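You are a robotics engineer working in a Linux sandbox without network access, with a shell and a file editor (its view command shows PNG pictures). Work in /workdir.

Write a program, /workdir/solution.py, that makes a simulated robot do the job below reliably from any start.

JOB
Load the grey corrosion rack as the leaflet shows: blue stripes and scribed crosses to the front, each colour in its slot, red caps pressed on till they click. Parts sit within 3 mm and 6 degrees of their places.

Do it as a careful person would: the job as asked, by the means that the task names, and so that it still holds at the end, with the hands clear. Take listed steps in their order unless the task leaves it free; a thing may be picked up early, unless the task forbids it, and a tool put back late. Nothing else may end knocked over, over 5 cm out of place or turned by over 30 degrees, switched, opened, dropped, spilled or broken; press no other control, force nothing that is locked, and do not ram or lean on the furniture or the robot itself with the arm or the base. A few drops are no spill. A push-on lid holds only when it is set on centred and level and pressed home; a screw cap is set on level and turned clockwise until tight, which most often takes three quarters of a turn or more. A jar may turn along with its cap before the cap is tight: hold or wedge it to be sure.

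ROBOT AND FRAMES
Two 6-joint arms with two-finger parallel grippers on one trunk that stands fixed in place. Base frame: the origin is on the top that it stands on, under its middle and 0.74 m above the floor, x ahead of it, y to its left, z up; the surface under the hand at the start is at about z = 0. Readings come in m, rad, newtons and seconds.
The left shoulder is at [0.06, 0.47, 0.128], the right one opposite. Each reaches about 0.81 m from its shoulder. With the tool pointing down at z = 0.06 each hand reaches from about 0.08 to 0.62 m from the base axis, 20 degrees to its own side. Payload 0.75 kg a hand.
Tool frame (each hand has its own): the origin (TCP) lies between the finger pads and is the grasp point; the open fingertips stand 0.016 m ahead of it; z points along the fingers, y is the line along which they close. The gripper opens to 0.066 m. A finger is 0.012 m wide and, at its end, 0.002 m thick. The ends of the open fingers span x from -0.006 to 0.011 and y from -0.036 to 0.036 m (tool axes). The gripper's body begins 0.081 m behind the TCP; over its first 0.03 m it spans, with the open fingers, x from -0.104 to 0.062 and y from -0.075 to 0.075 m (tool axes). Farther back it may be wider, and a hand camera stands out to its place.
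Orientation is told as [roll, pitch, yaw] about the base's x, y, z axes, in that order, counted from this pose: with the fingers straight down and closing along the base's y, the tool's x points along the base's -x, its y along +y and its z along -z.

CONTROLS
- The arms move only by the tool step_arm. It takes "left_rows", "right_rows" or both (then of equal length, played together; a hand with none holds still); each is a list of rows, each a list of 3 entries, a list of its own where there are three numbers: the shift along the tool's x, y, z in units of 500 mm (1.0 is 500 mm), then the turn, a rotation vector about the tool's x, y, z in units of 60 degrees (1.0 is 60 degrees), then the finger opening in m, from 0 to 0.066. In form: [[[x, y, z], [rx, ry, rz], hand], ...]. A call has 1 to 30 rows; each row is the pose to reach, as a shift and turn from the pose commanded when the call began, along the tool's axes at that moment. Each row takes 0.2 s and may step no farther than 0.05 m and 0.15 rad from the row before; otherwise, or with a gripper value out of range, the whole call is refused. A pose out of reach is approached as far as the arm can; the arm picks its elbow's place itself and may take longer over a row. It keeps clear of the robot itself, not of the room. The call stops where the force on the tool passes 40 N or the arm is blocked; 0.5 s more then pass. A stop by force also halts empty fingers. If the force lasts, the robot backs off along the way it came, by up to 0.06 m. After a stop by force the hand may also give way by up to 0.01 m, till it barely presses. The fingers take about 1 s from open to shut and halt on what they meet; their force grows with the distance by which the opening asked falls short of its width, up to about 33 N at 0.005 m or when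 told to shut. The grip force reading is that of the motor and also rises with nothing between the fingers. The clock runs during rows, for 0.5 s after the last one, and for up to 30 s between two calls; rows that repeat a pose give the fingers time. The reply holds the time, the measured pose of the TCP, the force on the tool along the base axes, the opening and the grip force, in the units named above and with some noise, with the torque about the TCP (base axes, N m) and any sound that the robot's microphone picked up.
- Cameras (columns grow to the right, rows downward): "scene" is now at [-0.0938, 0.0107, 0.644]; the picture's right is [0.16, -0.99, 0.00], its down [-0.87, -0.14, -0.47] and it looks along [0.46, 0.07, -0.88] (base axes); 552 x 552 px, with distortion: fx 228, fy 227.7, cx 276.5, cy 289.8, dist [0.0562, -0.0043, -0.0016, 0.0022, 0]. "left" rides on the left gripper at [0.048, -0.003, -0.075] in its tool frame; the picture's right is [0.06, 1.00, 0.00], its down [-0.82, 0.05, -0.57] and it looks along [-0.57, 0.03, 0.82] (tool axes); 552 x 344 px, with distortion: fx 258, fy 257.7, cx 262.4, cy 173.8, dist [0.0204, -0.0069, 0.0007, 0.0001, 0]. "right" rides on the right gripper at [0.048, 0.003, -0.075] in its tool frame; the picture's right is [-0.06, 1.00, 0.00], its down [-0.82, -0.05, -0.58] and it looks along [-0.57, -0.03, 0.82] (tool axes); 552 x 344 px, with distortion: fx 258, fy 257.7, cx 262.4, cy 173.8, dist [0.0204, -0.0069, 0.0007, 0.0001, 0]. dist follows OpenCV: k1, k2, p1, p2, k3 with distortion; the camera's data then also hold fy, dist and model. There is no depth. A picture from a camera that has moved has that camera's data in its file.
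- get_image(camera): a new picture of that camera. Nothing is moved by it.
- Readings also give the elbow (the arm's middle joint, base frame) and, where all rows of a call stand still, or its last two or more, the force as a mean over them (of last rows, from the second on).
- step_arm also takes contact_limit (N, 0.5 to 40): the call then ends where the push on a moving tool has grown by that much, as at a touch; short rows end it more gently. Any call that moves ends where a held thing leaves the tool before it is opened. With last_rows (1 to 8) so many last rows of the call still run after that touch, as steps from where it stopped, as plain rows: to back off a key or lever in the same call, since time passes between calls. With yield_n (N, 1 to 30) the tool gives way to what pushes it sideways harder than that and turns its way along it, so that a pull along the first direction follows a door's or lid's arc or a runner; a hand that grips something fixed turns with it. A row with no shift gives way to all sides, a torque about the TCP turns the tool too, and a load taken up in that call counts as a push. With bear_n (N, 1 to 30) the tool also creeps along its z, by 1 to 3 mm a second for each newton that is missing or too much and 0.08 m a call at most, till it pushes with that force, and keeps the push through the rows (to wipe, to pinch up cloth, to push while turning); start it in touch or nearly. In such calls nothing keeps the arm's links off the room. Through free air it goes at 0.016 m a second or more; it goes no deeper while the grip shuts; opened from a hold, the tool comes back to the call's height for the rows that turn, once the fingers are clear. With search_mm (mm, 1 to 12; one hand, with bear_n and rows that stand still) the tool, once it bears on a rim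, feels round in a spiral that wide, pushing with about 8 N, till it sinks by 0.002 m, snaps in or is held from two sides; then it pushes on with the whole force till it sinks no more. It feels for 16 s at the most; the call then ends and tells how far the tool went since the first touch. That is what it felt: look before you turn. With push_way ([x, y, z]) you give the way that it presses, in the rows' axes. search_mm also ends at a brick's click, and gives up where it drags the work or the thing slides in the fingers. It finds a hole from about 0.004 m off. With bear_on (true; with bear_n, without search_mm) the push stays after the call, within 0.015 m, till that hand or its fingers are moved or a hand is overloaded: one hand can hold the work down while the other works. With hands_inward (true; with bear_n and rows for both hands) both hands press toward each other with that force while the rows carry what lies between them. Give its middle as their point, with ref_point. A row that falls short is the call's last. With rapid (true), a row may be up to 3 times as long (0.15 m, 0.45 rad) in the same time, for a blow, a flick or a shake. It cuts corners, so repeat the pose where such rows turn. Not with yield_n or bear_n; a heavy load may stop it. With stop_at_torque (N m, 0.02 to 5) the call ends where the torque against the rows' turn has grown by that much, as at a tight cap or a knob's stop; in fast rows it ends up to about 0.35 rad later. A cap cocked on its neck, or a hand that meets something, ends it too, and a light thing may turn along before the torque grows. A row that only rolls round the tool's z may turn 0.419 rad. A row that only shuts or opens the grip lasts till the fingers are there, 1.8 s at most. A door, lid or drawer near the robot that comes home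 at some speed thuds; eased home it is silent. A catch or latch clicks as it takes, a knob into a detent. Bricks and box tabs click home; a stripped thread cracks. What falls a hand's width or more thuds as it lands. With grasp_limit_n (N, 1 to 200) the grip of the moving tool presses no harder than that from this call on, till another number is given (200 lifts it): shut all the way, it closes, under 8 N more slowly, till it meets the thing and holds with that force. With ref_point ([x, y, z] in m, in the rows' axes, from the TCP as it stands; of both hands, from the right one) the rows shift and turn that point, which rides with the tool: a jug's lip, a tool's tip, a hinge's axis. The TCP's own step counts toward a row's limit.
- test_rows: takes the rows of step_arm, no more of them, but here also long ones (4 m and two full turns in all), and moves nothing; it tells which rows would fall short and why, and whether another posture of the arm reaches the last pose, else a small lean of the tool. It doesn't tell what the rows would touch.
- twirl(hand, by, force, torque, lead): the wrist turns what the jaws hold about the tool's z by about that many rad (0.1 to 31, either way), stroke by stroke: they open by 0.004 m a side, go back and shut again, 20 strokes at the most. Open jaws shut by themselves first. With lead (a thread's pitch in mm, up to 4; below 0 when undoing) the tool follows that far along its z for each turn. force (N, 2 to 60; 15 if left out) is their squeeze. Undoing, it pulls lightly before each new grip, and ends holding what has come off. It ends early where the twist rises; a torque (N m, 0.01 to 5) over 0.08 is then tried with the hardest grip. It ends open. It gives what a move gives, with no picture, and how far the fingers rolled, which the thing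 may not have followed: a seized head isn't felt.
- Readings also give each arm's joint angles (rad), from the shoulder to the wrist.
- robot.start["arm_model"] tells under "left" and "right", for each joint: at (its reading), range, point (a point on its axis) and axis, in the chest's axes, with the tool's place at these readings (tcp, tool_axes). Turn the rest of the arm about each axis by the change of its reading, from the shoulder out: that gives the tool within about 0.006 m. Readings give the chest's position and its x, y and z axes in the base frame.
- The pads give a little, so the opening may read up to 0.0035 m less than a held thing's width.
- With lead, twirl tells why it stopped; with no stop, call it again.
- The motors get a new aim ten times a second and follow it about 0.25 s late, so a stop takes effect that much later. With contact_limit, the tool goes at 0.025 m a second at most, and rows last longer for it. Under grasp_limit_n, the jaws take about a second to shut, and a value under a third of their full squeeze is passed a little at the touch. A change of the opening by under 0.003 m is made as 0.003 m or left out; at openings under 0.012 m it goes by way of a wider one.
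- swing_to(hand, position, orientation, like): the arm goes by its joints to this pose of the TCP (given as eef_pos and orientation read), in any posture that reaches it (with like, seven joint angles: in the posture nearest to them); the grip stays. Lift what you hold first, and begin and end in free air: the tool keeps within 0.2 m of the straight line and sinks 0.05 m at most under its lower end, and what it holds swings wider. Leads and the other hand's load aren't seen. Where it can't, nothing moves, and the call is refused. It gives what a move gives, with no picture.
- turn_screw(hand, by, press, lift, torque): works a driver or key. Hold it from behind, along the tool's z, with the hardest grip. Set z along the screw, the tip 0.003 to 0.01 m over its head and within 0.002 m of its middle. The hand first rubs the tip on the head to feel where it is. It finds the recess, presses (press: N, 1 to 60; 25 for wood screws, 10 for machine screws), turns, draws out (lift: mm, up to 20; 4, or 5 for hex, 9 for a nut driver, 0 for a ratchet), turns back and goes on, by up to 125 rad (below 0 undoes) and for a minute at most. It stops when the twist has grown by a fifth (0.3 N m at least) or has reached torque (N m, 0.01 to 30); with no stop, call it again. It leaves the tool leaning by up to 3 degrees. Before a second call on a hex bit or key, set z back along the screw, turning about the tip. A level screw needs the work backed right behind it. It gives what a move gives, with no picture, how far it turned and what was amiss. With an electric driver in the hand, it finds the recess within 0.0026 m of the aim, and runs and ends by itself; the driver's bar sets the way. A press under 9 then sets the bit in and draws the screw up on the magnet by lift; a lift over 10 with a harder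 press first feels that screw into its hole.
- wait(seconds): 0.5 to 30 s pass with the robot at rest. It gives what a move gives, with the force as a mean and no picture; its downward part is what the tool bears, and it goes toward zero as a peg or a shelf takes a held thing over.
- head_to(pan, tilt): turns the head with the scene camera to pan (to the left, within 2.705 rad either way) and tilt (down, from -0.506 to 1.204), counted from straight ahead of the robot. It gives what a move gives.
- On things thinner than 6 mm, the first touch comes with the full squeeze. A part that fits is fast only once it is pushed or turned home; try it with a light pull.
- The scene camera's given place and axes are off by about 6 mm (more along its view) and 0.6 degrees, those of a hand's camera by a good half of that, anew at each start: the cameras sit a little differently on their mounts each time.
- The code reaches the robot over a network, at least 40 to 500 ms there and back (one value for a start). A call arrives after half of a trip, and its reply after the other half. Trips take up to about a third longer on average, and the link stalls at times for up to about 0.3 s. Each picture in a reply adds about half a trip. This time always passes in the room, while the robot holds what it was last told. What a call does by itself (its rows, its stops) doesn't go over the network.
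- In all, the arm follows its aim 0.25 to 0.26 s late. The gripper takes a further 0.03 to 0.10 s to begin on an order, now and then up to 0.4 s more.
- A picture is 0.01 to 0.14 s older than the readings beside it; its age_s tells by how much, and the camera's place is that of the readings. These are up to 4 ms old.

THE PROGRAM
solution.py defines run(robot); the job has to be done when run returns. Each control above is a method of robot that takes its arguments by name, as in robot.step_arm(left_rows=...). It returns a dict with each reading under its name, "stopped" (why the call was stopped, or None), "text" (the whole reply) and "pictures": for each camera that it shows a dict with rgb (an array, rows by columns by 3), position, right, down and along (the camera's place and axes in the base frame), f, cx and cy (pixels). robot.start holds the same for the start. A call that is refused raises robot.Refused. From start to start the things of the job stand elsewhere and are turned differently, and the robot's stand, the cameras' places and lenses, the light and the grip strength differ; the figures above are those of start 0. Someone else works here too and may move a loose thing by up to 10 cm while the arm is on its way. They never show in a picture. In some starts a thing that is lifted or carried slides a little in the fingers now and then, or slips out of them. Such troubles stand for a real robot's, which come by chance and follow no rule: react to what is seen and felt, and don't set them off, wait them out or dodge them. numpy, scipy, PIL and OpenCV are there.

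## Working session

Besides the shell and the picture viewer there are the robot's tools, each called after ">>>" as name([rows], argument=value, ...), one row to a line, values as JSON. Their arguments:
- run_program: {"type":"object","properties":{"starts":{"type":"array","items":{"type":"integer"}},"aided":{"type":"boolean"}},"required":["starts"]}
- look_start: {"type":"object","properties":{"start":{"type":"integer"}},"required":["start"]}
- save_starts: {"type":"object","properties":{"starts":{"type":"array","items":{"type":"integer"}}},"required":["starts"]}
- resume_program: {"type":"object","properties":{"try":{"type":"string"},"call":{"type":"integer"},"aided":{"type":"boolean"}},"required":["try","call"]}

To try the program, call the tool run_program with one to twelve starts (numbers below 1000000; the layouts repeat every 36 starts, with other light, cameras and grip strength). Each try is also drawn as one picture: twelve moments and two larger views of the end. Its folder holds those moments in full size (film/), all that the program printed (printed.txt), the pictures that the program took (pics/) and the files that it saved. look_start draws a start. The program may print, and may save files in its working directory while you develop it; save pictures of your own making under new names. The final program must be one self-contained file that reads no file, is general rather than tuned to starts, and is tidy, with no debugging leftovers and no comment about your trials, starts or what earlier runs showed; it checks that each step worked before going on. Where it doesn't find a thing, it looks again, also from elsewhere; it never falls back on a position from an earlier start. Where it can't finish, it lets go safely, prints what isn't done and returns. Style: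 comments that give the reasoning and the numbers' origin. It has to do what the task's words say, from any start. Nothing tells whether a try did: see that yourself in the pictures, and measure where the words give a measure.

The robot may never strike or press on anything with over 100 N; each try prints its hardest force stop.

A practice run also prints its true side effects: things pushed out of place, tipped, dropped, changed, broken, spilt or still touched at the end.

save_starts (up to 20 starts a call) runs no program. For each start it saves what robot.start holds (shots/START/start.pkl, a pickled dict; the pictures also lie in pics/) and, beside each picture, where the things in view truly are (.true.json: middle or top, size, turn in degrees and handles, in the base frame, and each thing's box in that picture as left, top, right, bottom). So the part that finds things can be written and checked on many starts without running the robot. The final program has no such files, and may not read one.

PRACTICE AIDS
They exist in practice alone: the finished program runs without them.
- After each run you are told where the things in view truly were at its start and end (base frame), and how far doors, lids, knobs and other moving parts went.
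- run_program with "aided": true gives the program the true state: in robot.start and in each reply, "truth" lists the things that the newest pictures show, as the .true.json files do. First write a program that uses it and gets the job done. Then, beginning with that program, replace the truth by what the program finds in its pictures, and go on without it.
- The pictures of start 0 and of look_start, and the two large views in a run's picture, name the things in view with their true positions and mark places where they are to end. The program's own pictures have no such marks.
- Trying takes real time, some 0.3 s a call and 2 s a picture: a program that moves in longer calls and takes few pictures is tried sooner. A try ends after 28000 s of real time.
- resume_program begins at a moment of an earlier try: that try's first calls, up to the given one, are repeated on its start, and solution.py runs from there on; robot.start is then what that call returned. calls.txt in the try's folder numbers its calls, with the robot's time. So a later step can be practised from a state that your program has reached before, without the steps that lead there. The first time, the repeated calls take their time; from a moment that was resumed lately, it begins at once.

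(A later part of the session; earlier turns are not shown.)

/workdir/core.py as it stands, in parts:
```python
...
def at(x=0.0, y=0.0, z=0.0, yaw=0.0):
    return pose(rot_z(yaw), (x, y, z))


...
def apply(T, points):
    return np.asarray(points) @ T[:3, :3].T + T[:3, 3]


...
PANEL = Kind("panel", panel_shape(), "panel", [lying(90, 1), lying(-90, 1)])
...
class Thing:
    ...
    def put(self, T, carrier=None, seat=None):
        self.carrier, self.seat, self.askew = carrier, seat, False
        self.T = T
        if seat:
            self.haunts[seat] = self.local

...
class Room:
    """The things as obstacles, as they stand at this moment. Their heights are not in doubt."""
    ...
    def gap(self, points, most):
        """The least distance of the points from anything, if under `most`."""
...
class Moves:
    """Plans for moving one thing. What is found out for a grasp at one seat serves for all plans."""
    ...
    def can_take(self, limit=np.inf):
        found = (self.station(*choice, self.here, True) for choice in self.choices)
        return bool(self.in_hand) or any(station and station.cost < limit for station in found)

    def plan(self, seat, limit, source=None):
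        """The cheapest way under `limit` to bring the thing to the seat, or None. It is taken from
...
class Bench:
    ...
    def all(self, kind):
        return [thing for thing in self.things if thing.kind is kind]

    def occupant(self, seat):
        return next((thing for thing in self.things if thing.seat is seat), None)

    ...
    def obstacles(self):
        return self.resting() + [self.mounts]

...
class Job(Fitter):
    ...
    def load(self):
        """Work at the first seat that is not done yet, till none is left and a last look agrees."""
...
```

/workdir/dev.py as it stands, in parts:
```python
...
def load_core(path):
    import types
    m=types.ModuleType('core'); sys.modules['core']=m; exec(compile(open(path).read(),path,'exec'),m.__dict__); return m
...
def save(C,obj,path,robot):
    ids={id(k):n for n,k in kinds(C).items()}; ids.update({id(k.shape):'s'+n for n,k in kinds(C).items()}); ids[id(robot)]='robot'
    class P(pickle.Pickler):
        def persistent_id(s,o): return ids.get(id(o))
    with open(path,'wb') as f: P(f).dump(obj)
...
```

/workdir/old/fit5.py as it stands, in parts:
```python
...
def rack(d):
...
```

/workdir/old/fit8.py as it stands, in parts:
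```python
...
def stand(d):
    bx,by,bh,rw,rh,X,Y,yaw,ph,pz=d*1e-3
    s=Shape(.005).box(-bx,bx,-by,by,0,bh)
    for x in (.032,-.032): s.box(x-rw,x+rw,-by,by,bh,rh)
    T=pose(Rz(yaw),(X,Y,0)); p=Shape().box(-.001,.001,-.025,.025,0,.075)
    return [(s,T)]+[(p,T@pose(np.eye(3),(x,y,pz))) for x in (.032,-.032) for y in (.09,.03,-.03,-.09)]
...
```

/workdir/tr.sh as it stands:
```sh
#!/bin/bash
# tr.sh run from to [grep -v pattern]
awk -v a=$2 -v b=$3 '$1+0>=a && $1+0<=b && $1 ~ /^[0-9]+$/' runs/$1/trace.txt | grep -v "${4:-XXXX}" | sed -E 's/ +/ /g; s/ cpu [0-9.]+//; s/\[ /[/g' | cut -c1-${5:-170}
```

View /workdir/v/a.png

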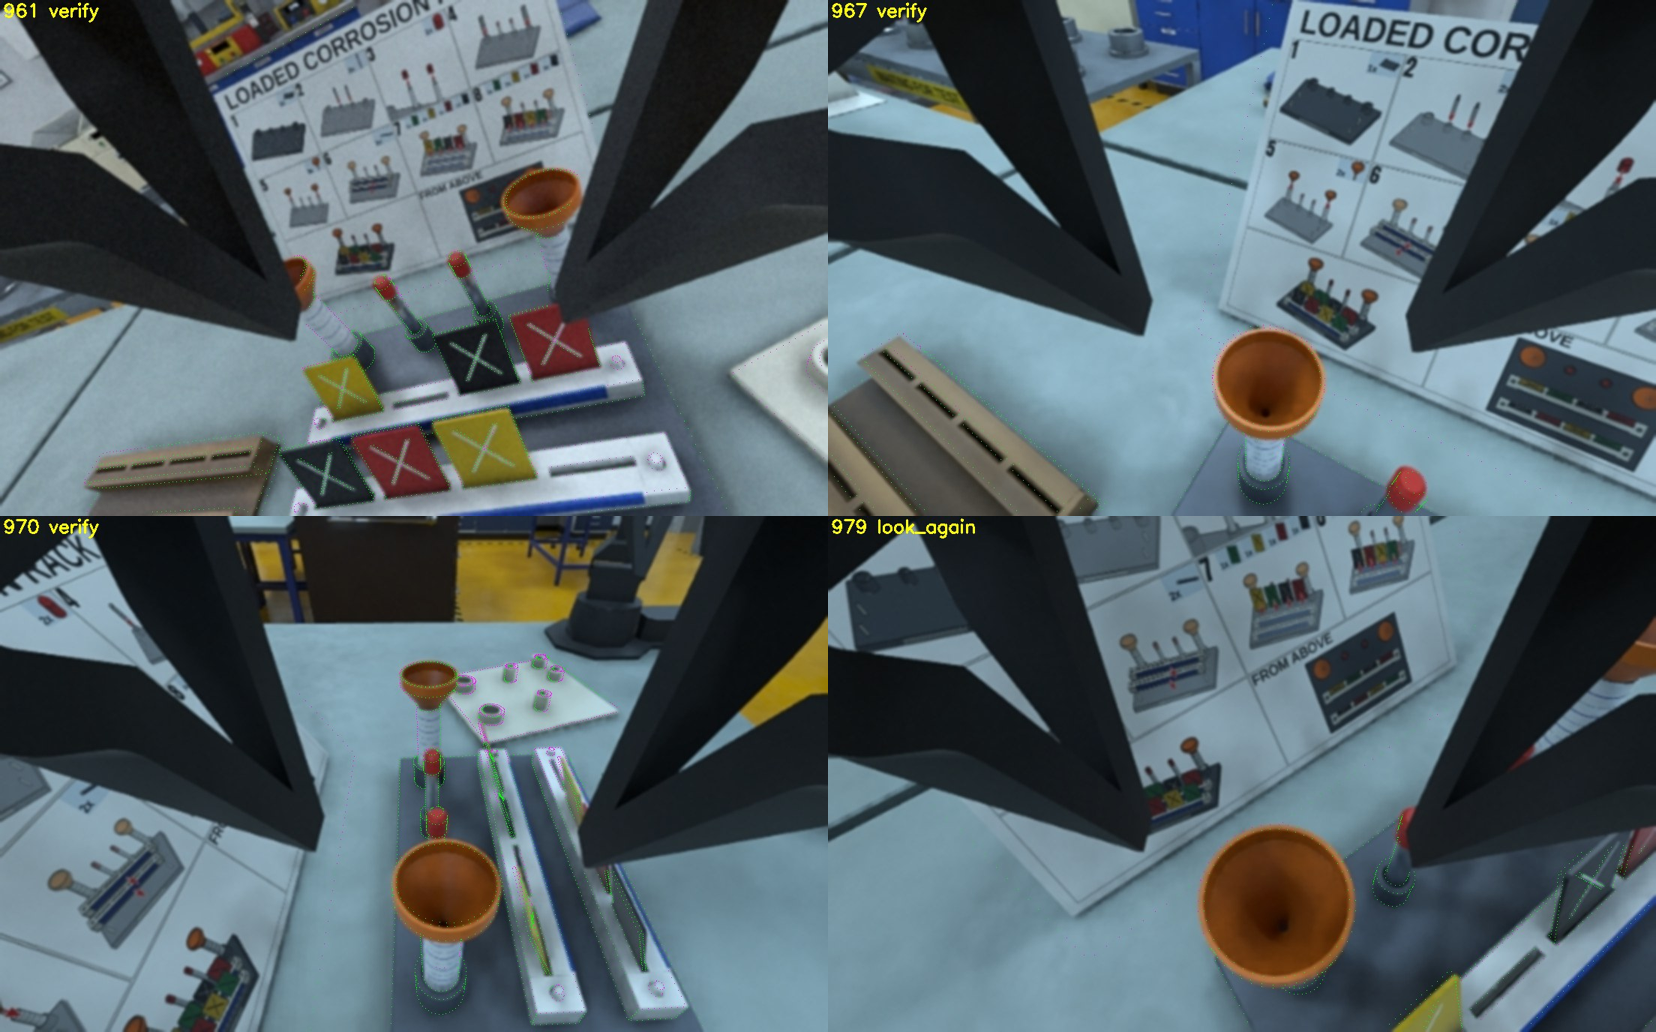

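```bash
cd /workdir && sed -n 330,560p src/p7_bench.py
```

```text
        self.scene_error = difference(nominal, view.T)
        leaflet = self.all(LEAFLET)[0]
        if self.confirm([view], leaflet, 0.03):
            leaflet.doubt = SCENE_DOUBT
        self.find_parts(view)
        # The scene camera can put a funnel 0.1 m off, so the hands keep high till that is settled.
        for funnel in self.all(FUNNEL):
            if funnel not in self.lost and not self.inspect(funnel):
                self.lose(funnel)
        self.floor = 0.0

    # ---- close looks -------------------------------------------------------------------------

    def update(self, view):
        """Improve the places of all things that show well in a close picture and need it."""
        for thing in self.resting():
            doubt = 0.005 * np.linalg.norm(thing.middle - view.eye)
            inside = view.sees(view.project(apply(thing.T, thing.shape.corners))).mean()
            if doubt < min(0.7 * thing.doubt, 2 * MM) and inside > 0.6 and thing.kind not in (PANEL, LEAFLET):
                self.recheck(view, thing)

    def recheck(self, view, thing):
        """Confirm a thing, and read from the picture what the scene camera could not tell."""
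        reach = 2 * thing.doubt + 3 * MM
        if not thing.seat and (thing.kind is CAP or len(thing.kind.rests) > 1 and thing.doubt > SCENE_DOUBT):
            before = thing.T, thing.carrier
            if recognise(view, thing, self.things, view.project(thing.middle)[0], reach) < SURE:
                thing.put(*before)
                return False
            if not thing.kind.turned:
                thing.T = min(flips(thing), key=lambda T: np.linalg.norm(difference(before[0], T)[3:]))
        elif thing.seat:
            reach = 4 * MM
        if not self.confirm([view], thing, reach):
            return False
        if thing.kind is BAR and not read_stripe(view, thing, self.things):
            thing.doubt = 3 * MM
            return False
        for panel in [t for t in group_of(thing, self.things) if t.kind is PANEL]:
            known = panel.seat and panel.colour != "panel"
            panel.doubt = thing.doubt if known or read_panel(view, panel, self.things) else 3 * MM
        return thing.doubt < 3 * MM

    def nearest_arms(self, point):
        return sorted(self.arms, key=lambda arm: np.linalg.norm(point - shoulder(arm.hand)) + 9 * bool(arm.held))

    def close_views(self, thing):
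        """Close pictures of the thing from up to three sides, as many as are asked for."""
        upright, used = thing.kind is STAND or thing.kind is PANEL and thing.seat, []
        # The camera sits 0.09 m behind the fingertips, which have to stay above the floor.
        distance = max(0.17 + 0.6 * thing.shape.radius, self.floor + 0.12 - self.top(thing))
        for turn in (0, 0.7, -0.7):
            tops = apply(thing.T, thing.shape.corners)
            tops[:, 2] = tops[:, 2].max() + 2 * MM
            for arm in self.nearest_arms(thing.middle):
                way = heading(thing.T[:3, 0] if upright else thing.middle - shoulder(arm.hand)) + turn
                if self.face(arm, tops, (distance, distance + 0.05), 48 if upright else 60, [way], used=used):
                    used.append(apply(arm.T, CAMERA))
                    yield self.view(arm)
                    break

    def spot_nearby(self, view, thing):
        """A loose thing that is not where it was thought to be may still be in the picture."""
        before, middle = (thing.T, thing.carrier), thing.middle
        for score, T, carrier in discover(view, thing, self.things):
            thing.put(T, carrier)
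            if score > SURE and np.linalg.norm(thing.middle - middle) < 0.15:
                thing.doubt = SCENE_DOUBT
                return
        thing.put(*before)

    def inspect(self, thing):
        """Look at the thing closely till its place is known well."""
        subject = self.stand if thing.kind is PANEL and thing.seat and thing.carrier is self.stand else thing
        for view in self.close_views(thing):
            if self.recheck(view, subject) and thing.doubt < 3 * MM:
                self.update(view)
                return True
            if thing.kind in (CAP, FUNNEL) and not thing.seat:
                self.spot_nearby(view, thing)
        return False

    # ---- things that were moved or dropped ---------------------------------------------------

    def lose(self, thing):
        """The thing has to be looked for; it may have been moved along with its tray or stand."""
        for suspect in [thing] + [thing.carrier] * (thing.seat in self.sources):
            if suspect not in self.lost:
                self.lost.append(suspect)

    def drop(self, thing):
        """The thing may be anywhere now."""
        if not thing.astray:
            thing.last_seen = thing.middle
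        thing.put(NOWHERE)
        thing.doubt = SCENE_DOUBT
        self.lose(thing)

    def stayed(self, view, thing):
        """Does the scene picture allow that the thing is still in its place?"""
        T, doubt = thing.T, thing.doubt
        found = self.confirm([view], thing, 0)
        near = np.abs(apply(T, thing.shape.corners) - apply(thing.T, thing.shape.corners)).max() < SCENE_DOUBT
        thing.T, thing.doubt = T, doubt
        return found is None or found and near

    def top(self, thing):
        """The height of the thing with all that it carries."""
        return max([apply(thing.T, thing.shape.corners)[:, 2].max()]
                   + [self.top(t) for t in self.things if t.carrier is thing])

    def relocate(self):
        """Look over the whole bench, then closely at each place where a lost thing may be."""
        self.floor = TALLEST
        self.park()
        view = self.view()
        for thing in self.resting():
            if not thing.seat and thing.kind is not LEAFLET and not self.stayed(view, thing):
                self.lose(thing)
        # Large things first: what stands on one has gone along with it.
        for thing in sorted(self.lost, key=lambda t: -t.shape.radius):
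            self.floor = max(map(self.top, self.lost))
            thing.doubt = SCENE_DOUBT
            if thing.astray or not (self.stayed(view, thing) and self.inspect(thing)):
                self.drop(thing)
                if not self.track_down(view, thing):
                    thing.put(NOWHERE)
            self.lost.remove(thing)
        self.floor = 0.0

    def track_down(self, scene, thing):
        """Look where the thing was last and where the scene camera suggests; then let the hands'
        cameras search the bench."""
        guesses, last, tried = discover(scene, thing, self.things, 5), thing.last_seen, []
        if thing.kind not in GRIPS:
            score = recognise(scene, thing, self.things, scene.project(last)[0], 0.12)
            return self.try_guesses(thing, guesses + [(score, thing.T, None)])

        finds = []

        def follow_up(guesses, spots=()):
            # A vivid part that leans on something matches none of its resting poses well.
            least = SURE * (0.4 if thing.kind in VIVID else 0.7)
            found = [(score, apply(T, thing.shape.middle)) for score, T, _ in guesses if score > least]
            found += [(SURE, spot) for spot in spots]
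            for _, spot in sorted(found, key=lambda f: np.linalg.norm((f[1] - last)[:2]) - 0.15 * f[0])[:3 + len(spots)]:
                if all(np.linalg.norm((spot - other)[:2]) > 0.035 for other in tried):
                    tried.append(spot)
                    finds.append((self.look_round(thing, spot), dict(vars(thing))))
                    if finds[-1][0] > CERTAIN:
                        return True
            return False

        below = np.r_[last[:2], min(last[2], 0.05)]
        homes = [apply(seat.pose(), thing.shape.middle) for seat in thing.haunts if not self.occupant(seat)]
        if follow_up(guesses, [below, *homes]):
            return True
        # From 0.3 m, a picture shows a patch of about 0.2 m between and beyond the fingers.
        spots = [np.array([x, y, 0.03]) for x, y in product((0.18, 0.36, 0.54), np.linspace(-0.54, 0.54, 7))]
        for spot in sorted(spots, key=lambda spot: np.linalg.norm(spot - last)):
            thing.put(NOWHERE)
            arm = self.nearest_arms(spot)[0]
            if self.face(arm, spot[None], (0.26, 0.32), 70) and follow_up(discover(self.view(arm), thing, self.things, 5)):
                return True
        share, state = max(finds, key=lambda find: find[0])
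        vars(thing).update(state)
        return share > FOUND

    def look_round(self, thing, spot):
        """Look for a part near the spot from three sides. Returns how well it shows there."""
        thing.put(NOWHERE)
        views = list(self.close_views(Thing(thing.kind, at(*(spot - thing.shape.middle)))))
        share = self.make_out(views, thing, spot) if views else 0.0
        return share + 0.15 * bool(thing.kind is BAR and share > FOUND and self.inspect(thing))

    def make_out(self, views, thing, spot):
        """Give the part the pose near the spot that the pictures bear out best: in a seat into
        which it may have fallen, resting on a top, or lying anyhow. Returns how well they do."""
        thing.put(NOWHERE)
        # The pictures agree with each other better once the cameras are corrected on something large.
        base = min((self.rack, self.tray, self.stand), key=lambda t: t.shape.distance(apply(inv(t.T), spot[None]))[0])
        if self.confirm(views, base, 0):
            for view in views:
                self.align(view, base, spread(1.0, 0.25))
        haunts = {seat: seat.pose(local) for seat, local in thing.haunts.items() if not self.occupant(seat)}
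        resting = [T for view in views for _, T, _ in discover(view, thing, self.things)]
        anyhow = [*haunts.values(), *resting, *locate(views, thing, self.things, spot, haunts.values())]

        def weigh(T, freedom):
            thing.T = T
            if np.linalg.norm((thing.middle - spot)[:2]) > 0.15:
                return -np.inf, 0.0, NOWHERE
            gain, share = borne_out(views, thing, self.things, freedom)
            # Other things being equal, a part rests on a top, and is the right way up.
            return gain + abs(gain) * (0.15 * (freedom is ON_LEVEL) + 0.05 * thing.T[2, 2]), share, thing.T

        best = lambda: max(results, key=lambda result: result[0])
        results = [weigh(T, spread(4, 8)) for T in anyhow]
        thing.T = best()[2]
        resting.append(laid_down(thing, self.things))
        results += [weigh(T, ON_LEVEL) for T in resting]
        if thing.kind is BAR:
            # Its long edges tell little of which face is up, or of how far along them it lies.
            results += [weigh(best()[2] @ at(y=y * MM), spread(4, 8)) for y in (15, -15, 30, -30)]
            for guess in [guess for T in resting for guess in rolled_over(T, self.things)]:
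                thing.T = guess
                search(views[0], [thing], self.things, 0.05)
                results += [weigh(T, ON_LEVEL) for T in (guess, thing.T)]
        _, share, thing.T = best()
        if thing.kind in (PANEL, BAR):
            orient(views, thing, self.things)
        T = unspun(thing.T) if thing.kind.turned else thing.T
        thing.put(T, support(self.things, apply(T, thing.shape.middle))[0])
        thing.doubt = 3 * MM if thing.kind is BAR else 1.5 * MM
        # A part that stands on end over one of these seats is in it, though maybe not home.
        for seat, home in haunts.items():
            if np.linalg.norm(thing.middle - apply(home, thing.shape.middle)) < 0.03 and abs(T[2, 2]) > 0.5:
                thing.put(home, seat.carrier, seat)
                if thing.off_home(T):
                    thing.T, thing.askew = T, True
        return share

    def try_guesses(self, thing, guesses):
        for score, T, carrier in sorted(guesses, key=lambda guess: -guess[0])[:3]:
            thing.put(T, carrier)
            thing.doubt = 1.5 * SCENE_DOUBT
            if score > 0.7 * SURE and self.inspect(thing):
                return True
        return False
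```

```bash
cd /workdir && ./tr.sh 043_start66 975 1004 'fit' 170 | head -50; ls runs/043_start66/ov | awk -F. '$1>=980 && $1<=1010' | tr '\n' ' '; python - <<'E'
from PIL import Image
ims=[Image.open(f'runs/043_start66/ov/{n}.jpg') for n in ('0989','0990','0995','0996')]
w,h=ims[0].size
W=Image.new('RGB',(w*3//2,h*3//2))
for i,m in enumerate(ims): W.paste(m.resize((w*3//4,h*3//4)),((i%2)*w*3//4,(i//2)*h*3//4))
W.save('v/a.png')
E
```

```text
 975 2107 look_again funnel -> True
 975 2107 PRINT Trying again, as the funnel lies otherwise than it seemed.
 975 2107 RECOVER
 975 2107 choose 
 975 2107 MOVE left funnel [436. 215. 86.] -> [432. 209. 85.] cost 0.0 (g0.0 pick 0.0 put 0.0) slant 0 cam high open 66 depth 38 q [-0.7 0.3 1.4 0.2 1.4 -0.1] [-0.6 0.4 1
 976 2109 fingers 66 -> 66.0
 979 2111 look_again funnel -> True
 980 2113 line [0.2 -0.7 2.3] 5mrad gap 66.0 ~
 981 2116 line [0.7 -1. 1.7] 3mrad gap 66.0 
 982 2118 line [0.6 0. 1.8] 6mrad gap 66.0 
 983 2119 line [-1.4 0.3 2. ] 5mrad gap 66.0 
 984 2121 line [-0.1 0.7 0.3] 7mrad gap 66.0 
 985 2123 fingers 0 -> 52.1
 986 2126 line [-1. -1.1 3. ] 8mrad gap 52.1 ~
 990 2129 measure_held -> False
 991 2133 line [0.9 0. 0.1] 6mrad gap 52.1 
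 992 2136 line [1.2 0.1 1.5] 5mrad gap 52.1 
 993 2139 line [0.2 -0.2 1.3] 4mrad gap 52.1 
 996 2141 sits tube 0.30 askew False
 999 2145 sits tube 0.26 askew False
1001 2147 sits tube 0.32 askew False
1003 2149 sits tube 0.27 askew False
1003 2149 recognise tube 0.72 [143.2 782.6 12. ] [-1. -0. 0.]
1003 2149 recognise tube 0.70 [522. 790.5 12. ] [0.9 -0.4 0. ]
1003 2149 recognise tube 0.52 [540.1 441.2 12. ] [-0.5 -0.9 0. ]
1003 2149 recognise tube 0.72 [144.3 782.5 12. ] [-1. 0. -0.]
1003 2149 recognise tube 0.71 [522.5 790.1 12. ] [0.9 -0.4 0. ]
1003 2149 recognise tube 0.49 [540.1 442.2 12. ] [-0.5 -0.9 -0. ]
1003 2149 recognise tube 0.75 [156. 782.1 12. ] [-1. 0. 0.]
1003 2149 recognise tube 0.73 [522.7 789.7 12. ] [0.9 -0.4 0. ]
1003 2149 recognise tube 0.51 [490. 347.4 12. ] [0.5 0.9 0. ]
1003 2149 make_out tube 0.60 [478.6 135.7 109.8] [0.26, -0.96, -0.14]
1003 2149 verify tube -> the tube is not home in its seat
1003 2149 measure_held -> the tube is not home in its seat
1003 2149 PRINT Trying again, as the tube is not home in its seat.
1003 2149 RECOVER
1004 2160 fingers 0 -> 52.1
1004 2160 choose 
1004 2160 MOVE left funnel [433. 207. 88.] -> [440. 280. 0.] cost 1.5 (g0.0 pick 0.0 put 0.0) slant 1 cam high open 66 depth 0 q 0 [-0.5 0.3 1.7 0. 1.1 0. ]
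0989.jpg 0990.jpg 0995.jpg 0996.jpg 0999.jpg 1001.jpg 1003.jpg 1007.jpg 1008.jpg 
```

View /workdir/v/a.png

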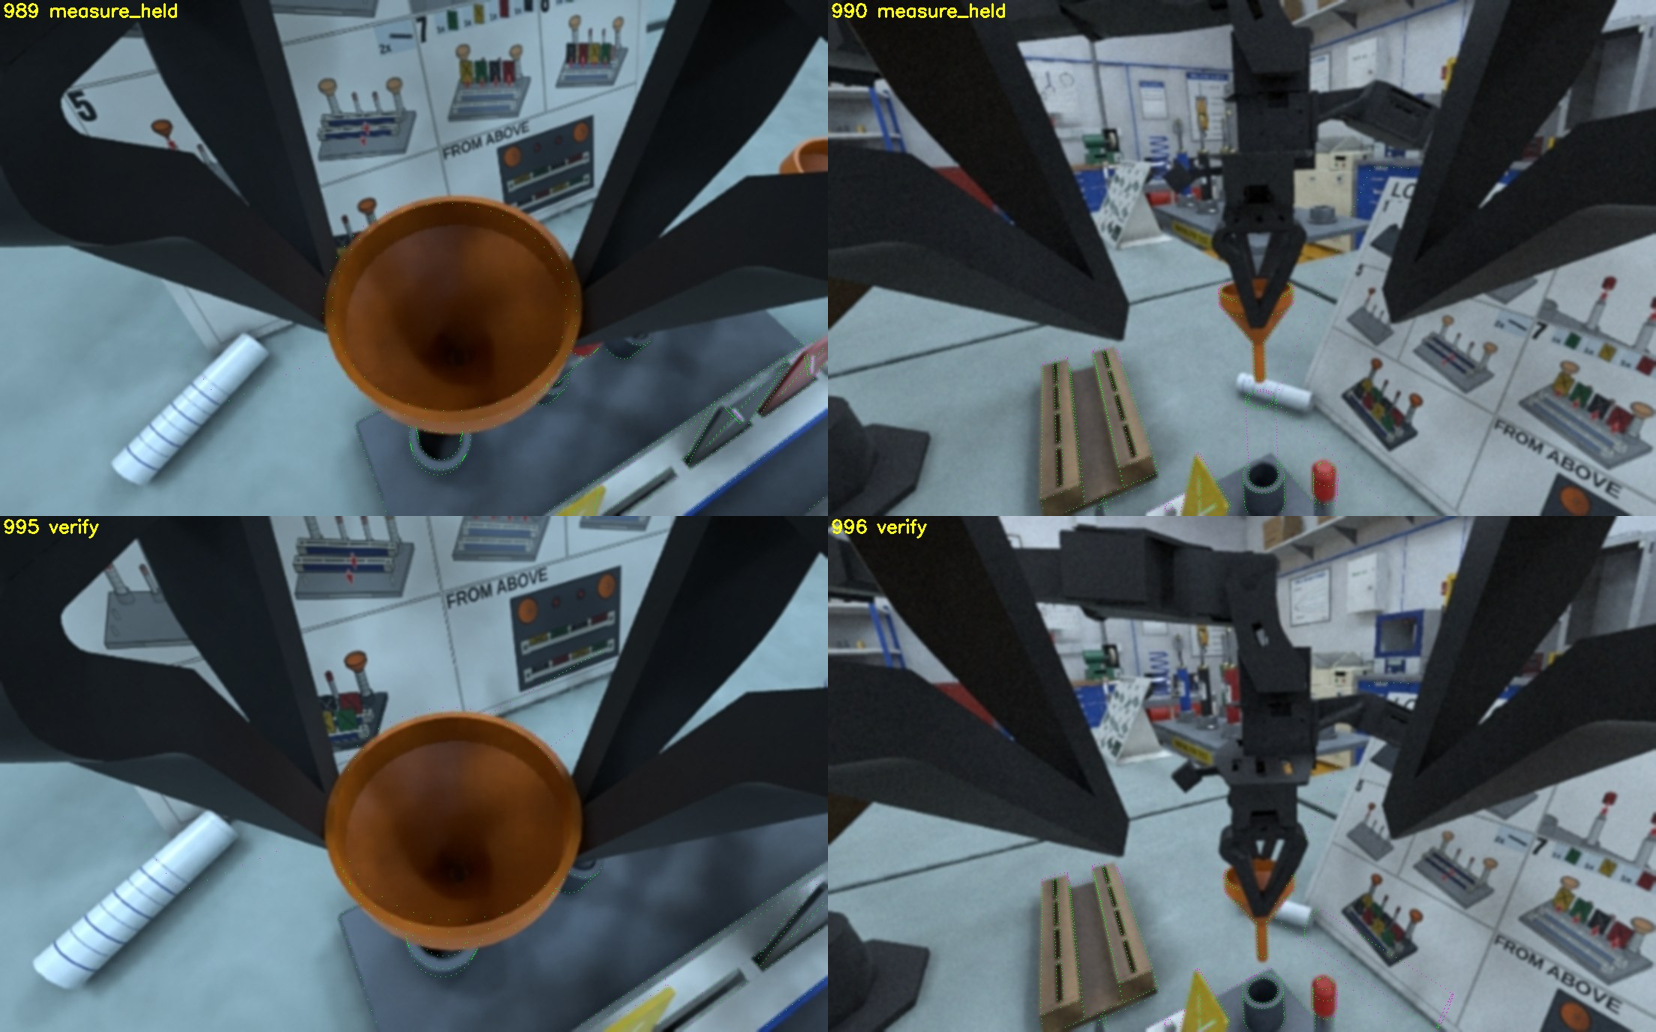

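```bash
cd /workdir && grep -l "funnel is not home" runs/0[34]*/printed.txt | tr '\n' ' '; echo; grep -h "make_out funnel.*seat" runs/0[34]*/trace.txt | head -20; grep -n "def off_home" -A16 src/p3_things.py; grep -n "def funnel_seat" -A8 src/p3_things.py;  grep -n "def cap_seat" -A8 src/p3_things.py; grep -n "^FUNNEL\|^TUBE " -A6 src/p3_things.py | head -40
```

```text
runs/042_start61/printed.txt 
 796 1397    make_out funnel 0.88 [ 436.3 -219.8  121. ] [-0.0, -0.01, 1.0] seat askew cpu 9.1
 840 1486    make_out funnel 0.87 [ 438.5 -219.2  120.4] [0.03, 0.01, 1.0] seat  cpu 9.1
 970 2090    make_out funnel 0.67 [431.  212.3 122.1] [-0.03, -0.14, 0.99] seat askew cpu 7.6
1138 2458    make_out funnel 0.61 [435.1 208.1 119.7] [-0.15, -0.0, 0.99] seat askew cpu 7.0
294:    def off_home(self, T):
295-        """Is T too far from the thing's pose in its seat? The job allows 3 mm and 6 degrees; the
296-        thing cannot truly lie deeper than its seat lets it. Nor can a funnel that is down in its
297-        tube be off centre, though so high above the rack the pictures may put it 3 mm aside."""
298-        shift = inv(self.T)[:3, :3] @ (apply(T, self.shape.middle) - self.middle)
299-        turn = angle(T[:3, 2], self.T[:3, 2]) if self.kind.turned else np.linalg.norm(difference(self.T, T)[3:])
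300-        return exceeds(np.r_[shift[:2] * (0.6 if self.kind is FUNNEL else 1), max(shift[2], 0), turn], 2.9, 5.7)
301-
302-    def __str__(self):
303-        return f"{self.colour} panel" if self.kind is PANEL else self.kind.name
304-
305-
306-# A pose of a thing relative to its carrier, how deep it is stuck in there, and a cost for using it.
307-Place = namedtuple("Place", "local depth cost", defaults=[0.0])
308-
309-
310-class Seat:
332:def funnel_seat(tube):
333-    """The cone is as wide as the tube's bore 38.4 mm above the end of the spout. It is let go a
334-    little higher, as it would wedge if it were pressed in."""
335-    return Seat(FUNNEL, tube, at(z=61.6 * MM), 38.4, entries=[Place(at(z=62.2 * MM), 37.8 * MM)])
336-
337-
338-def slot(bar, y, colour):
339-    """A panel rests 17 mm deep in its slot and leans back by 21 degrees. One that leans less goes
340-    in only part of the way and slides home when it is let go; this gives the hand more room."""
327:def cap_seat(rod):
328-    """The cap slides 12 mm down the rod's tip freely; the last millimetre is the click."""
329-    return Seat(CAP, rod, at(z=81 * MM), 13, entries=[Place(at(z=82 * MM), 12 * MM)])
330-
331-
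332-def funnel_seat(tube):
333-    """The cone is as wide as the tube's bore 38.4 mm above the end of the spout. It is let go a
334-    little higher, as it would wedge if it were pressed in."""
335-    return Seat(FUNNEL, tube, at(z=61.6 * MM), 38.4, entries=[Place(at(z=62.2 * MM), 37.8 * MM)])
251:TUBE = Kind("tube", tube_shape(), None, [STANDING, lying(90, 12)], turned=True)
252:FUNNEL = Kind("funnel", funnel_shape(), "orange", [STANDING, lying(69.6, 3.75)], turned=True)
253-PANEL = Kind("panel", panel_shape(), "panel", [lying(90, 1), lying(-90, 1)])
254-VIVID = (CAP, FUNNEL, PANEL)        # kinds that have to show their colour to count as seen
255-
256-
257-class Thing:
258-    """A thing rests on the table, or moves with its carrier: another thing, or an arm."""
```

```bash
cd /workdir && grep -h "sits funnel" runs/04[23]*/trace.txt runs/037*/trace.txt | awk '{print $5,$7}' | sort | uniq -c | awk '{printf "%s:%s:%s ",$2,$3,$1}'; echo; grep -h "Trying again\|Giving up\|Looking again" runs/042*/printed.txt runs/037*/printed.txt runs/036*/printed.txt | sed -E 's/(red|green|yellow|black) panel/panel/; s/(left|right) //g; s/[0-9]+/N/g' | cut -c1-110 | sort | uniq -c | sort -rn | head -30
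```

```text
-0.08:True:1 0.00:False:5 0.33:False:1 0.40:False:2 0.43:False:3 0.44:False:1 0.45:False:1 0.46:True:1 0.48:False:1 0.49:False:2 0.50:False:1 0.55:False:1 0.56:False:2 0.57:True:1 0.60:False:2 0.62:False:1 0.63:False:1 0.63:True:1 0.64:False:5 0.65:False:1 0.66:False:2 0.67:False:1 0.68:False:1 0.70:False:1 0.71:False:2 0.72:False:6 0.73:False:4 0.74:False:1 0.75:False:6 0.76:False:6 0.77:False:6 0.78:False:5 0.79:False:9 0.80:False:4 0.81:False:3 0.82:False:2 0.83:False:4 0.84:False:2 0.85:False:1 0.86:False:1 0.87:False:1 0.91:False:1 
      8 Trying again, as the panel has slid in the fingers.
      2 Trying again, as the arm was stopped: stopped in row N (hand): the held thing the tool; the commanded pose is 
      1 Trying again, as the rod has slid in the fingers. xN; The rack is loaded. xN
      1 Trying again, as the panel lies otherwise than it seemed. xN; Trying again, as the black panel lies otherwise 
      1 Trying again, as the panel lies otherwise than it seemed. xN; The rack is loaded. xN
      1 Trying again, as the panel lies otherwise than it seemed.
      1 Trying again, as the panel has slid in the fingers. xN; Trying again, as the green panel lies otherwise than i
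      1 Trying again, as the panel has slid in the fingers. xN; Trying again, as the green panel has slid in the finge
      1 Trying again, as the panel has slid in the fingers. xN; The rack is loaded. xN
      1 Trying again, as the funnel is not where it was. xN; The rack is loaded. xN
      1 Trying again, as the fingers closed to N mm on the bar.
      1 Trying again, as the cap lies otherwise than it seemed. xN; Trying again, as the tube lies otherwise than it s
      1 Trying again, as the cap is not where it was.
      1 Trying again, as the bar binds on a peg. xN; Trying again, as the bar is not where it was. xN; The rack is loa
      1 Trying again, as the bar binds on a peg. xN; Trying again, as the arm was stopped: stopped in row N (ha xN; Tr
      1 Trying again, as the arm was stopped: stopped in row N (hand xN; Trying again, as the panel lies otherwise tha
      1 Trying again, as the arm was stopped: stopped in row N (hand xN; Trying again, as the funnel is not home in it
      1 Trying again, as the arm was stopped: stopped in row N (hand xN; Trying again, as the arm was stopped: stopped
```

```bash
cd /workdir && ls runs/043_start66/ck* | awk -F'ck' '{print $2}' | tr '\n' ' ' | cut -c1-900; echo; ./tr.sh 043_start66 789 868 'xxx' 170 | grep -v ' line \|fingers' | head -70; sed -n 1,80p dev.py
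```

```text
0073.pkl 0103.pkl 0132.pkl 0159.pkl 0174.pkl 0203.pkl 0220.pkl 0248.pkl 0254.pkl 0271.pkl 0276.pkl 0303.pkl 0332.pkl 0360.pkl 0394.pkl 0419.pkl 0451.pkl 0464.pkl 0479.pkl 0508.pkl 0520.pkl 0535.pkl 0547.pkl 0562.pkl 0576.pkl 0577.pkl 0582.pkl 0592.pkl 0605.pkl 0611.pkl 0616.pkl 0622.pkl 0627.pkl 0633.pkl 0638.pkl 0647.pkl 0652.pkl 0678.pkl 0685.pkl 0706.pkl 0712.pkl 0718.pkl 0745.pkl 0753.pkl 0758.pkl 0766.pkl 0771.pkl 0777.pkl 0782.pkl 0789.pkl 0794.pkl 0802.pkl 0814.pkl 0827.pkl 0837.pkl 0849.pkl 0855.pkl 0857.pkl 0868.pkl 0898.pkl 0924.pkl 0970.pkl 0975.pkl 1003.pkl 1004.pkl 1017.pkl 1022.pkl 1064.pkl 1095.pkl 1138.pkl 1160.pkl 1161.pkl 1184.pkl 1189.pkl 1203.pkl 1215.pkl 1236.pkl 1248.pkl 1260.pkl 

 789 1612 !! step_arm stopped in row 3 (left hand): the force on the tool passed its limit at 61 N (the readings are from after the stop); the commanded pose is now the m
 789 1612 PRINT Trying again, as the left arm was stopped: stopped in row 3 (left hand): the force on the tool passed its limit at 61 N (the readings are from after the s
 789 1612 RECOVER
 794 1620 fit rack 1v 0.94 [-1.5 0.4 0.1 -0. -0.1 -0. ]
 794 1620 fit tray 1v 0.78 [1.9 -1.4 0.1 -0. -0.1 0. ]
 794 1620 fit stand 1v 0.73 [-4.9 -2.5 -0. -0. -0. 0.9]
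 794 1620 fit green panel 1v 0.96 [-0.8 -0.9 0. 0. -0. -0.3]
 794 1620 fit green panel 1v 0.84 [-3.6 -2.5 0. 0. -0. -0.4]
 794 1620 relocate -> None
 794 1620 choose 
 802 1656 shove green panel -> None
 806 1661 recognise green panel 1.95 [207.9 -12.4 0.9] [-0.2 1. 0. ]
 806 1661 fit green panel 1v 0.95 [0. -0. -0. 0. 0. -0.]
 806 1661 inspect green panel -> True
 806 1661 choose 
 814 1693 shove green panel -> None
 817 1701 recognise green panel 1.34 [213.1 -52.1 1.1] [-0.2 1. 0. ]
 817 1701 fit green panel 1v 0.68 [0.3 0.9 0. 0. 0. -0.2]
 817 1701 inspect green panel -> True
 817 1701 choose 
 827 1737 shove green panel -> None
 830 1740 recognise green panel 1.43 [179.3 3.2 1.1] [0.2 -1. -0. ]
 830 1740 fit green panel 1v 0.54 [-0.4 0.2 0.1 0. -0. 0.4]
 830 1740 inspect green panel -> True
 830 1740 choose 
 837 1772 shove green panel -> None
 840 1775 recognise green panel 1.40 [211.9 -106.9 1.1] [-0.2 1. 0. ]
 840 1775 fit green panel 1v 0.61 [-0.1 0.1 0.1 0. -0. -0.4]
 840 1775 inspect green panel -> True
 840 1775 choose 
 849 1819 shove green panel -> None
 853 1825 recognise green panel 1.72 [202.9 6.3 1. ] [0.2 -1. -0. ]
 853 1825 fit green panel 1v 0.69 [-0.3 -0.8 0. 0. -0. -0. ]
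 853 1825 inspect green panel -> True
 853 1825 choose 
 855 1847 shove green panel -> the left arm was stopped: a row was out of its reach
 855 1847 PRINT Trying again, as the left arm was stopped: a row was out of its reach.
 855 1847 RECOVER
 857 1848 REFUSED swing_to it found no way there; nothing moved
 857 1848 PRINT Trying again, as a move of the right arm was refused: it found no way there; nothing moved.
 857 1848 RECOVER
 857 1848 choose 
 868 1890 shove green panel -> None
 868 1890 choose 
 868 1890 MOVE left yellow panel [360. 518. 16.] -> [287. 65. 31.] cost 0.1 (g0.0 pick 0.1 put 0.0) slant 0 cam high open 28 depth 15 q [0.2 -0.1 2.2 0. 1. -1.4] [-0.9 0.
"""Development harness: call log, trace, overlays, checkpoints, replay."""
import sys,os,pickle,time,traceback,glob,io
os.environ.setdefault('OMP_NUM_THREADS','1'); os.environ.setdefault('OPENBLAS_NUM_THREADS','1')
import numpy as np, cv2
cv2.setNumThreads(1)
np.set_printoptions(precision=1,suppress=True,linewidth=190)
def load_core(path):
    import types
    m=types.ModuleType('core'); sys.modules['core']=m; exec(compile(open(path).read(),path,'exec'),m.__dict__); return m
def pack(r):
    r=dict(r); r['pictures']={k:{**p,'rgb':cv2.imencode('.png',p['rgb'],[cv2.IMWRITE_PNG_COMPRESSION,1])[1]} for k,p in (r.get('pictures') or {}).items()}; return r
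def unpack(r):
    r=dict(r); r['pictures']={k:{**p,'rgb':cv2.imdecode(p['rgb'],1)} for k,p in r['pictures'].items()}; return r
def read_log(d):
    f=open(d+'/log.pkl','rb'); L=[]
    while 1:
        try: L.append(pickle.load(f))
        except Exception: return L
class Logged:
    def __init__(s,robot):
        s.r=robot; s.start=robot.start; s.Refused=robot.Refused; s.f=open('log.pkl','wb'); s.n=0; s.clock=0; s.real={}
        pickle.dump(('start',{},pack(robot.start)),s.f)
    def __getattr__(s,name):
        def call(**k):
            t=time.time(); s.n+=1
            try: r=getattr(s.r,name)(**k)
            except s.Refused as e: pickle.dump((name,k,str(e)),s.f); s.f.flush(); T('REFUSED',name,str(e)[:200]); raise
            a=s.real.setdefault(name,[0,0,0]); a[0]+=1; a[1]+=time.time()-t; a[2]+=r.get('clock',s.clock)-s.clock; s.clock=r.get('clock',s.clock)
            pickle.dump((name,k,pack(r)),s.f); s.f.flush()
            if r.get('stopped') or r.get('heard'): T('  !!',name,r.get('stopped'),r.get('heard'))
            return r
        return call
class End(BaseException): pass
class Replay:
    class Refused(Exception): pass
    def __init__(s,d,n=0): s.L=read_log(d); s.n=n; s.start=unpack(s.L[0][2]); s.clock=0; s.real={}
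    def __getattr__(s,name):
        def call(**k):
            if name=='wait' and (s.n+1>=len(s.L) or s.L[s.n+1][0]!='wait'):
                return unpack([e[2] for e in s.L[:s.n+1] if isinstance(e[2],dict) and 'left_eef_pos' in e[2]][-1])
            s.n+=1
            if s.n>=len(s.L) or s.L[s.n][0]!=name or s.L[s.n][1].get('camera')!=k.get('camera'): raise End(f'{s.n} wanted {name} {k.get("camera")}')
            r=s.L[s.n][2]
            if isinstance(r,str): raise s.Refused(r)
            s.clock=r.get('clock',s.clock); return unpack(r)
        return call
G={'out':sys.stdout,'robot':None,'views':[],'ov':'ov'}
def T(*a):
    r=G['robot']; print(f'{r.n if r else 0:4d} {r.clock if r else 0:4.0f}',*a,file=G['out'],flush=True)
def kinds(C): return {k.name+str(i):k for i,k in enumerate([C.RACK,C.TRAY,C.STAND,C.LEAFLET,C.BAR,C.ROD,C.CAP,C.TUBE,C.FUNNEL,C.PANEL,C.MOUNTS])}
def save(C,obj,path,robot):
    ids={id(k):n for n,k in kinds(C).items()}; ids.update({id(k.shape):'s'+n for n,k in kinds(C).items()}); ids[id(robot)]='robot'
    class P(pickle.Pickler):
        def persistent_id(s,o): return ids.get(id(o))
    with open(path,'wb') as f: P(f).dump(obj)
def load(C,path,robot=None):
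    K=kinds(C); K.update({'s'+n:k.shape for n,k in list(K.items())}); K['robot']=robot
    class U(pickle.Unpickler):
        def persistent_load(s,i): return K[i]
    r=U(open(path,'rb')).load()
    for t in (r[0] if isinstance(r,tuple) else r).things: vars(t).setdefault('haunts',{t.seat:t.local} if t.seat else {})
    return r
def draw(v,things,s=2,rot=None,only=None):
    im=cv2.resize(v.rgb[...,::-1].clip(0,255).astype(np.uint8),None,fx=s,fy=s,interpolation=cv2.INTER_CUBIC)
    for t in (only or things):
        for u in np.round((v.edges_of(t,things)[1]+.5)*s-.5).astype(int): im[u[1]:u[1]+1+(s>2),u[0]:u[0]+1+(s>2)]=(255,0,255) if im[min(u[1],len(im)-1),min(u[0],im.shape[1]-1)].min()>120 else (0,255,0)
    return np.ascontiguousarray(im[::-1,::-1]) if (v.height<400 if rot is None else rot) else im
def mmdeg(x): return np.r_[x[:3]*1e3,x[3:]*57.3]
def instrument(C,robot,ck=True,fits=True):
    G['robot']=robot; os.makedirs(G['ov'],exist_ok=True)
    fit0=C.fit
    def fit(views,group,others,frame,*a,**k):
        T0=group[0].T; r=fit0(views,group,others,frame,*a,**k)
        if fits and not G.get('quiet'): T(f'      fit {group[0]} {len(views)}v {r[0]:.2f}',mmdeg(C.difference(frame,group[0].T@C.inv(T0)@frame)))
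        return r
    C.fit=fit
    def wrap(cls,name,pre=None,post=None):
        if not hasattr(cls,name): return
        f=getattr(cls,name)
        def g(*a,**k):
```

```bash
cd /workdir && cat > fm.py <<'E'
import dev,sys,time,numpy as np
C=dev.load_core('core.py')
j=dev.load(C,sys.argv[1]); j=j[0] if isinstance(j,tuple) else j
print('rack',j.rack.middle*1e3,'stand',j.stand.middle*1e3,'tray',j.tray.middle*1e3)
flat=[t for t in j.all(C.PANEL) if not t.seat]
th=flat[0]; j.things=[t for t in j.things if t is th or t not in flat]
seats=[s for s in j.sources if s.kind is C.PANEL and not j.occupant(s)]
print(len(seats),'free stand slots')
room=C.Room([t for t in j.obstacles() if t is not th],-1)
t0=time.time()
for x in (0.46,0.38,0.30,0.22,0.14):
    row=[]
    for y in np.arange(0.6,-0.41,-0.1):
        s=''
        for yaw in range(0,360,45):
            rest=C.PANEL.rests[0]
            th.put(C.at(x,y,0,yaw*C.DEG)@C.at(*-C.apply(rest,C.PANEL.shape.middle)[:2])@rest)
            if room.gap(C.apply(th.T,C.PANEL.skin),.002)<.001: s+=' '; continue
            m=C.Moves(j.arms,th,j.obstacles())
            if not m.can_take(): s+='.'; continue
            best=36
            for seat in seats:
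                p=m.plan(seat,best)
                if p: best=p.cost
            s+='x' if best==36 else str(min(9,int(best/3)))
        row.append(s)
    print(x,'|'.join(row),flush=True)
print(time.time()-t0)
E
timeout 560 python fm.py runs/043_start66/ck0794.pkl
```

```text
rack [362.   96.2  27.4] stand [323.  430.4  17.8] tray [ 277.9 -232.6   18. ]
5 free stand slots
0.46 xxxxxxxx|xxxxxxxx|xxxxxxxx|xxxx....|        |        |        |. . . x |xxxxxxxx|xxx xxx |xxxxxxxx
0.38 xxxx.xx.|        |        |        |        |        |        |        |        |        |xxxxxxxx
0.3 . x . x |        |        |        |        |        |        |        |        |        |xxxxxxxx
0.22 xxxxxxxx|x.x.xx.x|x.xxxxx.|x xxx x.|  .   . |  .   . |  .   . |xx  xx  |        |        |x   .   
0.14    x   .|        |        |xxxxxxxx|xxxxxxxx|xxxxxxxx|x . . . |xxxxxxxx|        |        |        
105.00954103469849
```

```bash
cd /workdir && sed -i 's/^th=flat\[0\];/th=flat[0]; th.failures=[];/' fm.py && timeout 560 python fm.py runs/043_start66/ck0794.pkl
```

```text
rack [362.   96.2  27.4] stand [323.  430.4  17.8] tray [ 277.9 -232.6   18. ]
5 free stand slots
0.46 xxxxxxxx|xxxxxxxx|xxxxxxxx|xxxx....|        |        |        |. . . x |xxxxxxxx|xxx xxx |xxxxxxxx
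0.38 xxxx.xx.|        |        |        |        |        |        |        |        |        |xxxxxxxx
0.3 . x . x |        |        |        |        |        |        |        |        |        |xxxxxxxx
0.22 xxxxxxxx|x.x.xx.x|x.xxxxx.|x xxx x.|  .   . |  .   . |  .   . |xx  xx  |        |        |x   .   
0.14    x   .|        |        |xxxxxxxx|xxxxxxxx|xxxxxxxx|x . . . |xxxxxxxx|        |        |        
93.36629033088684
```

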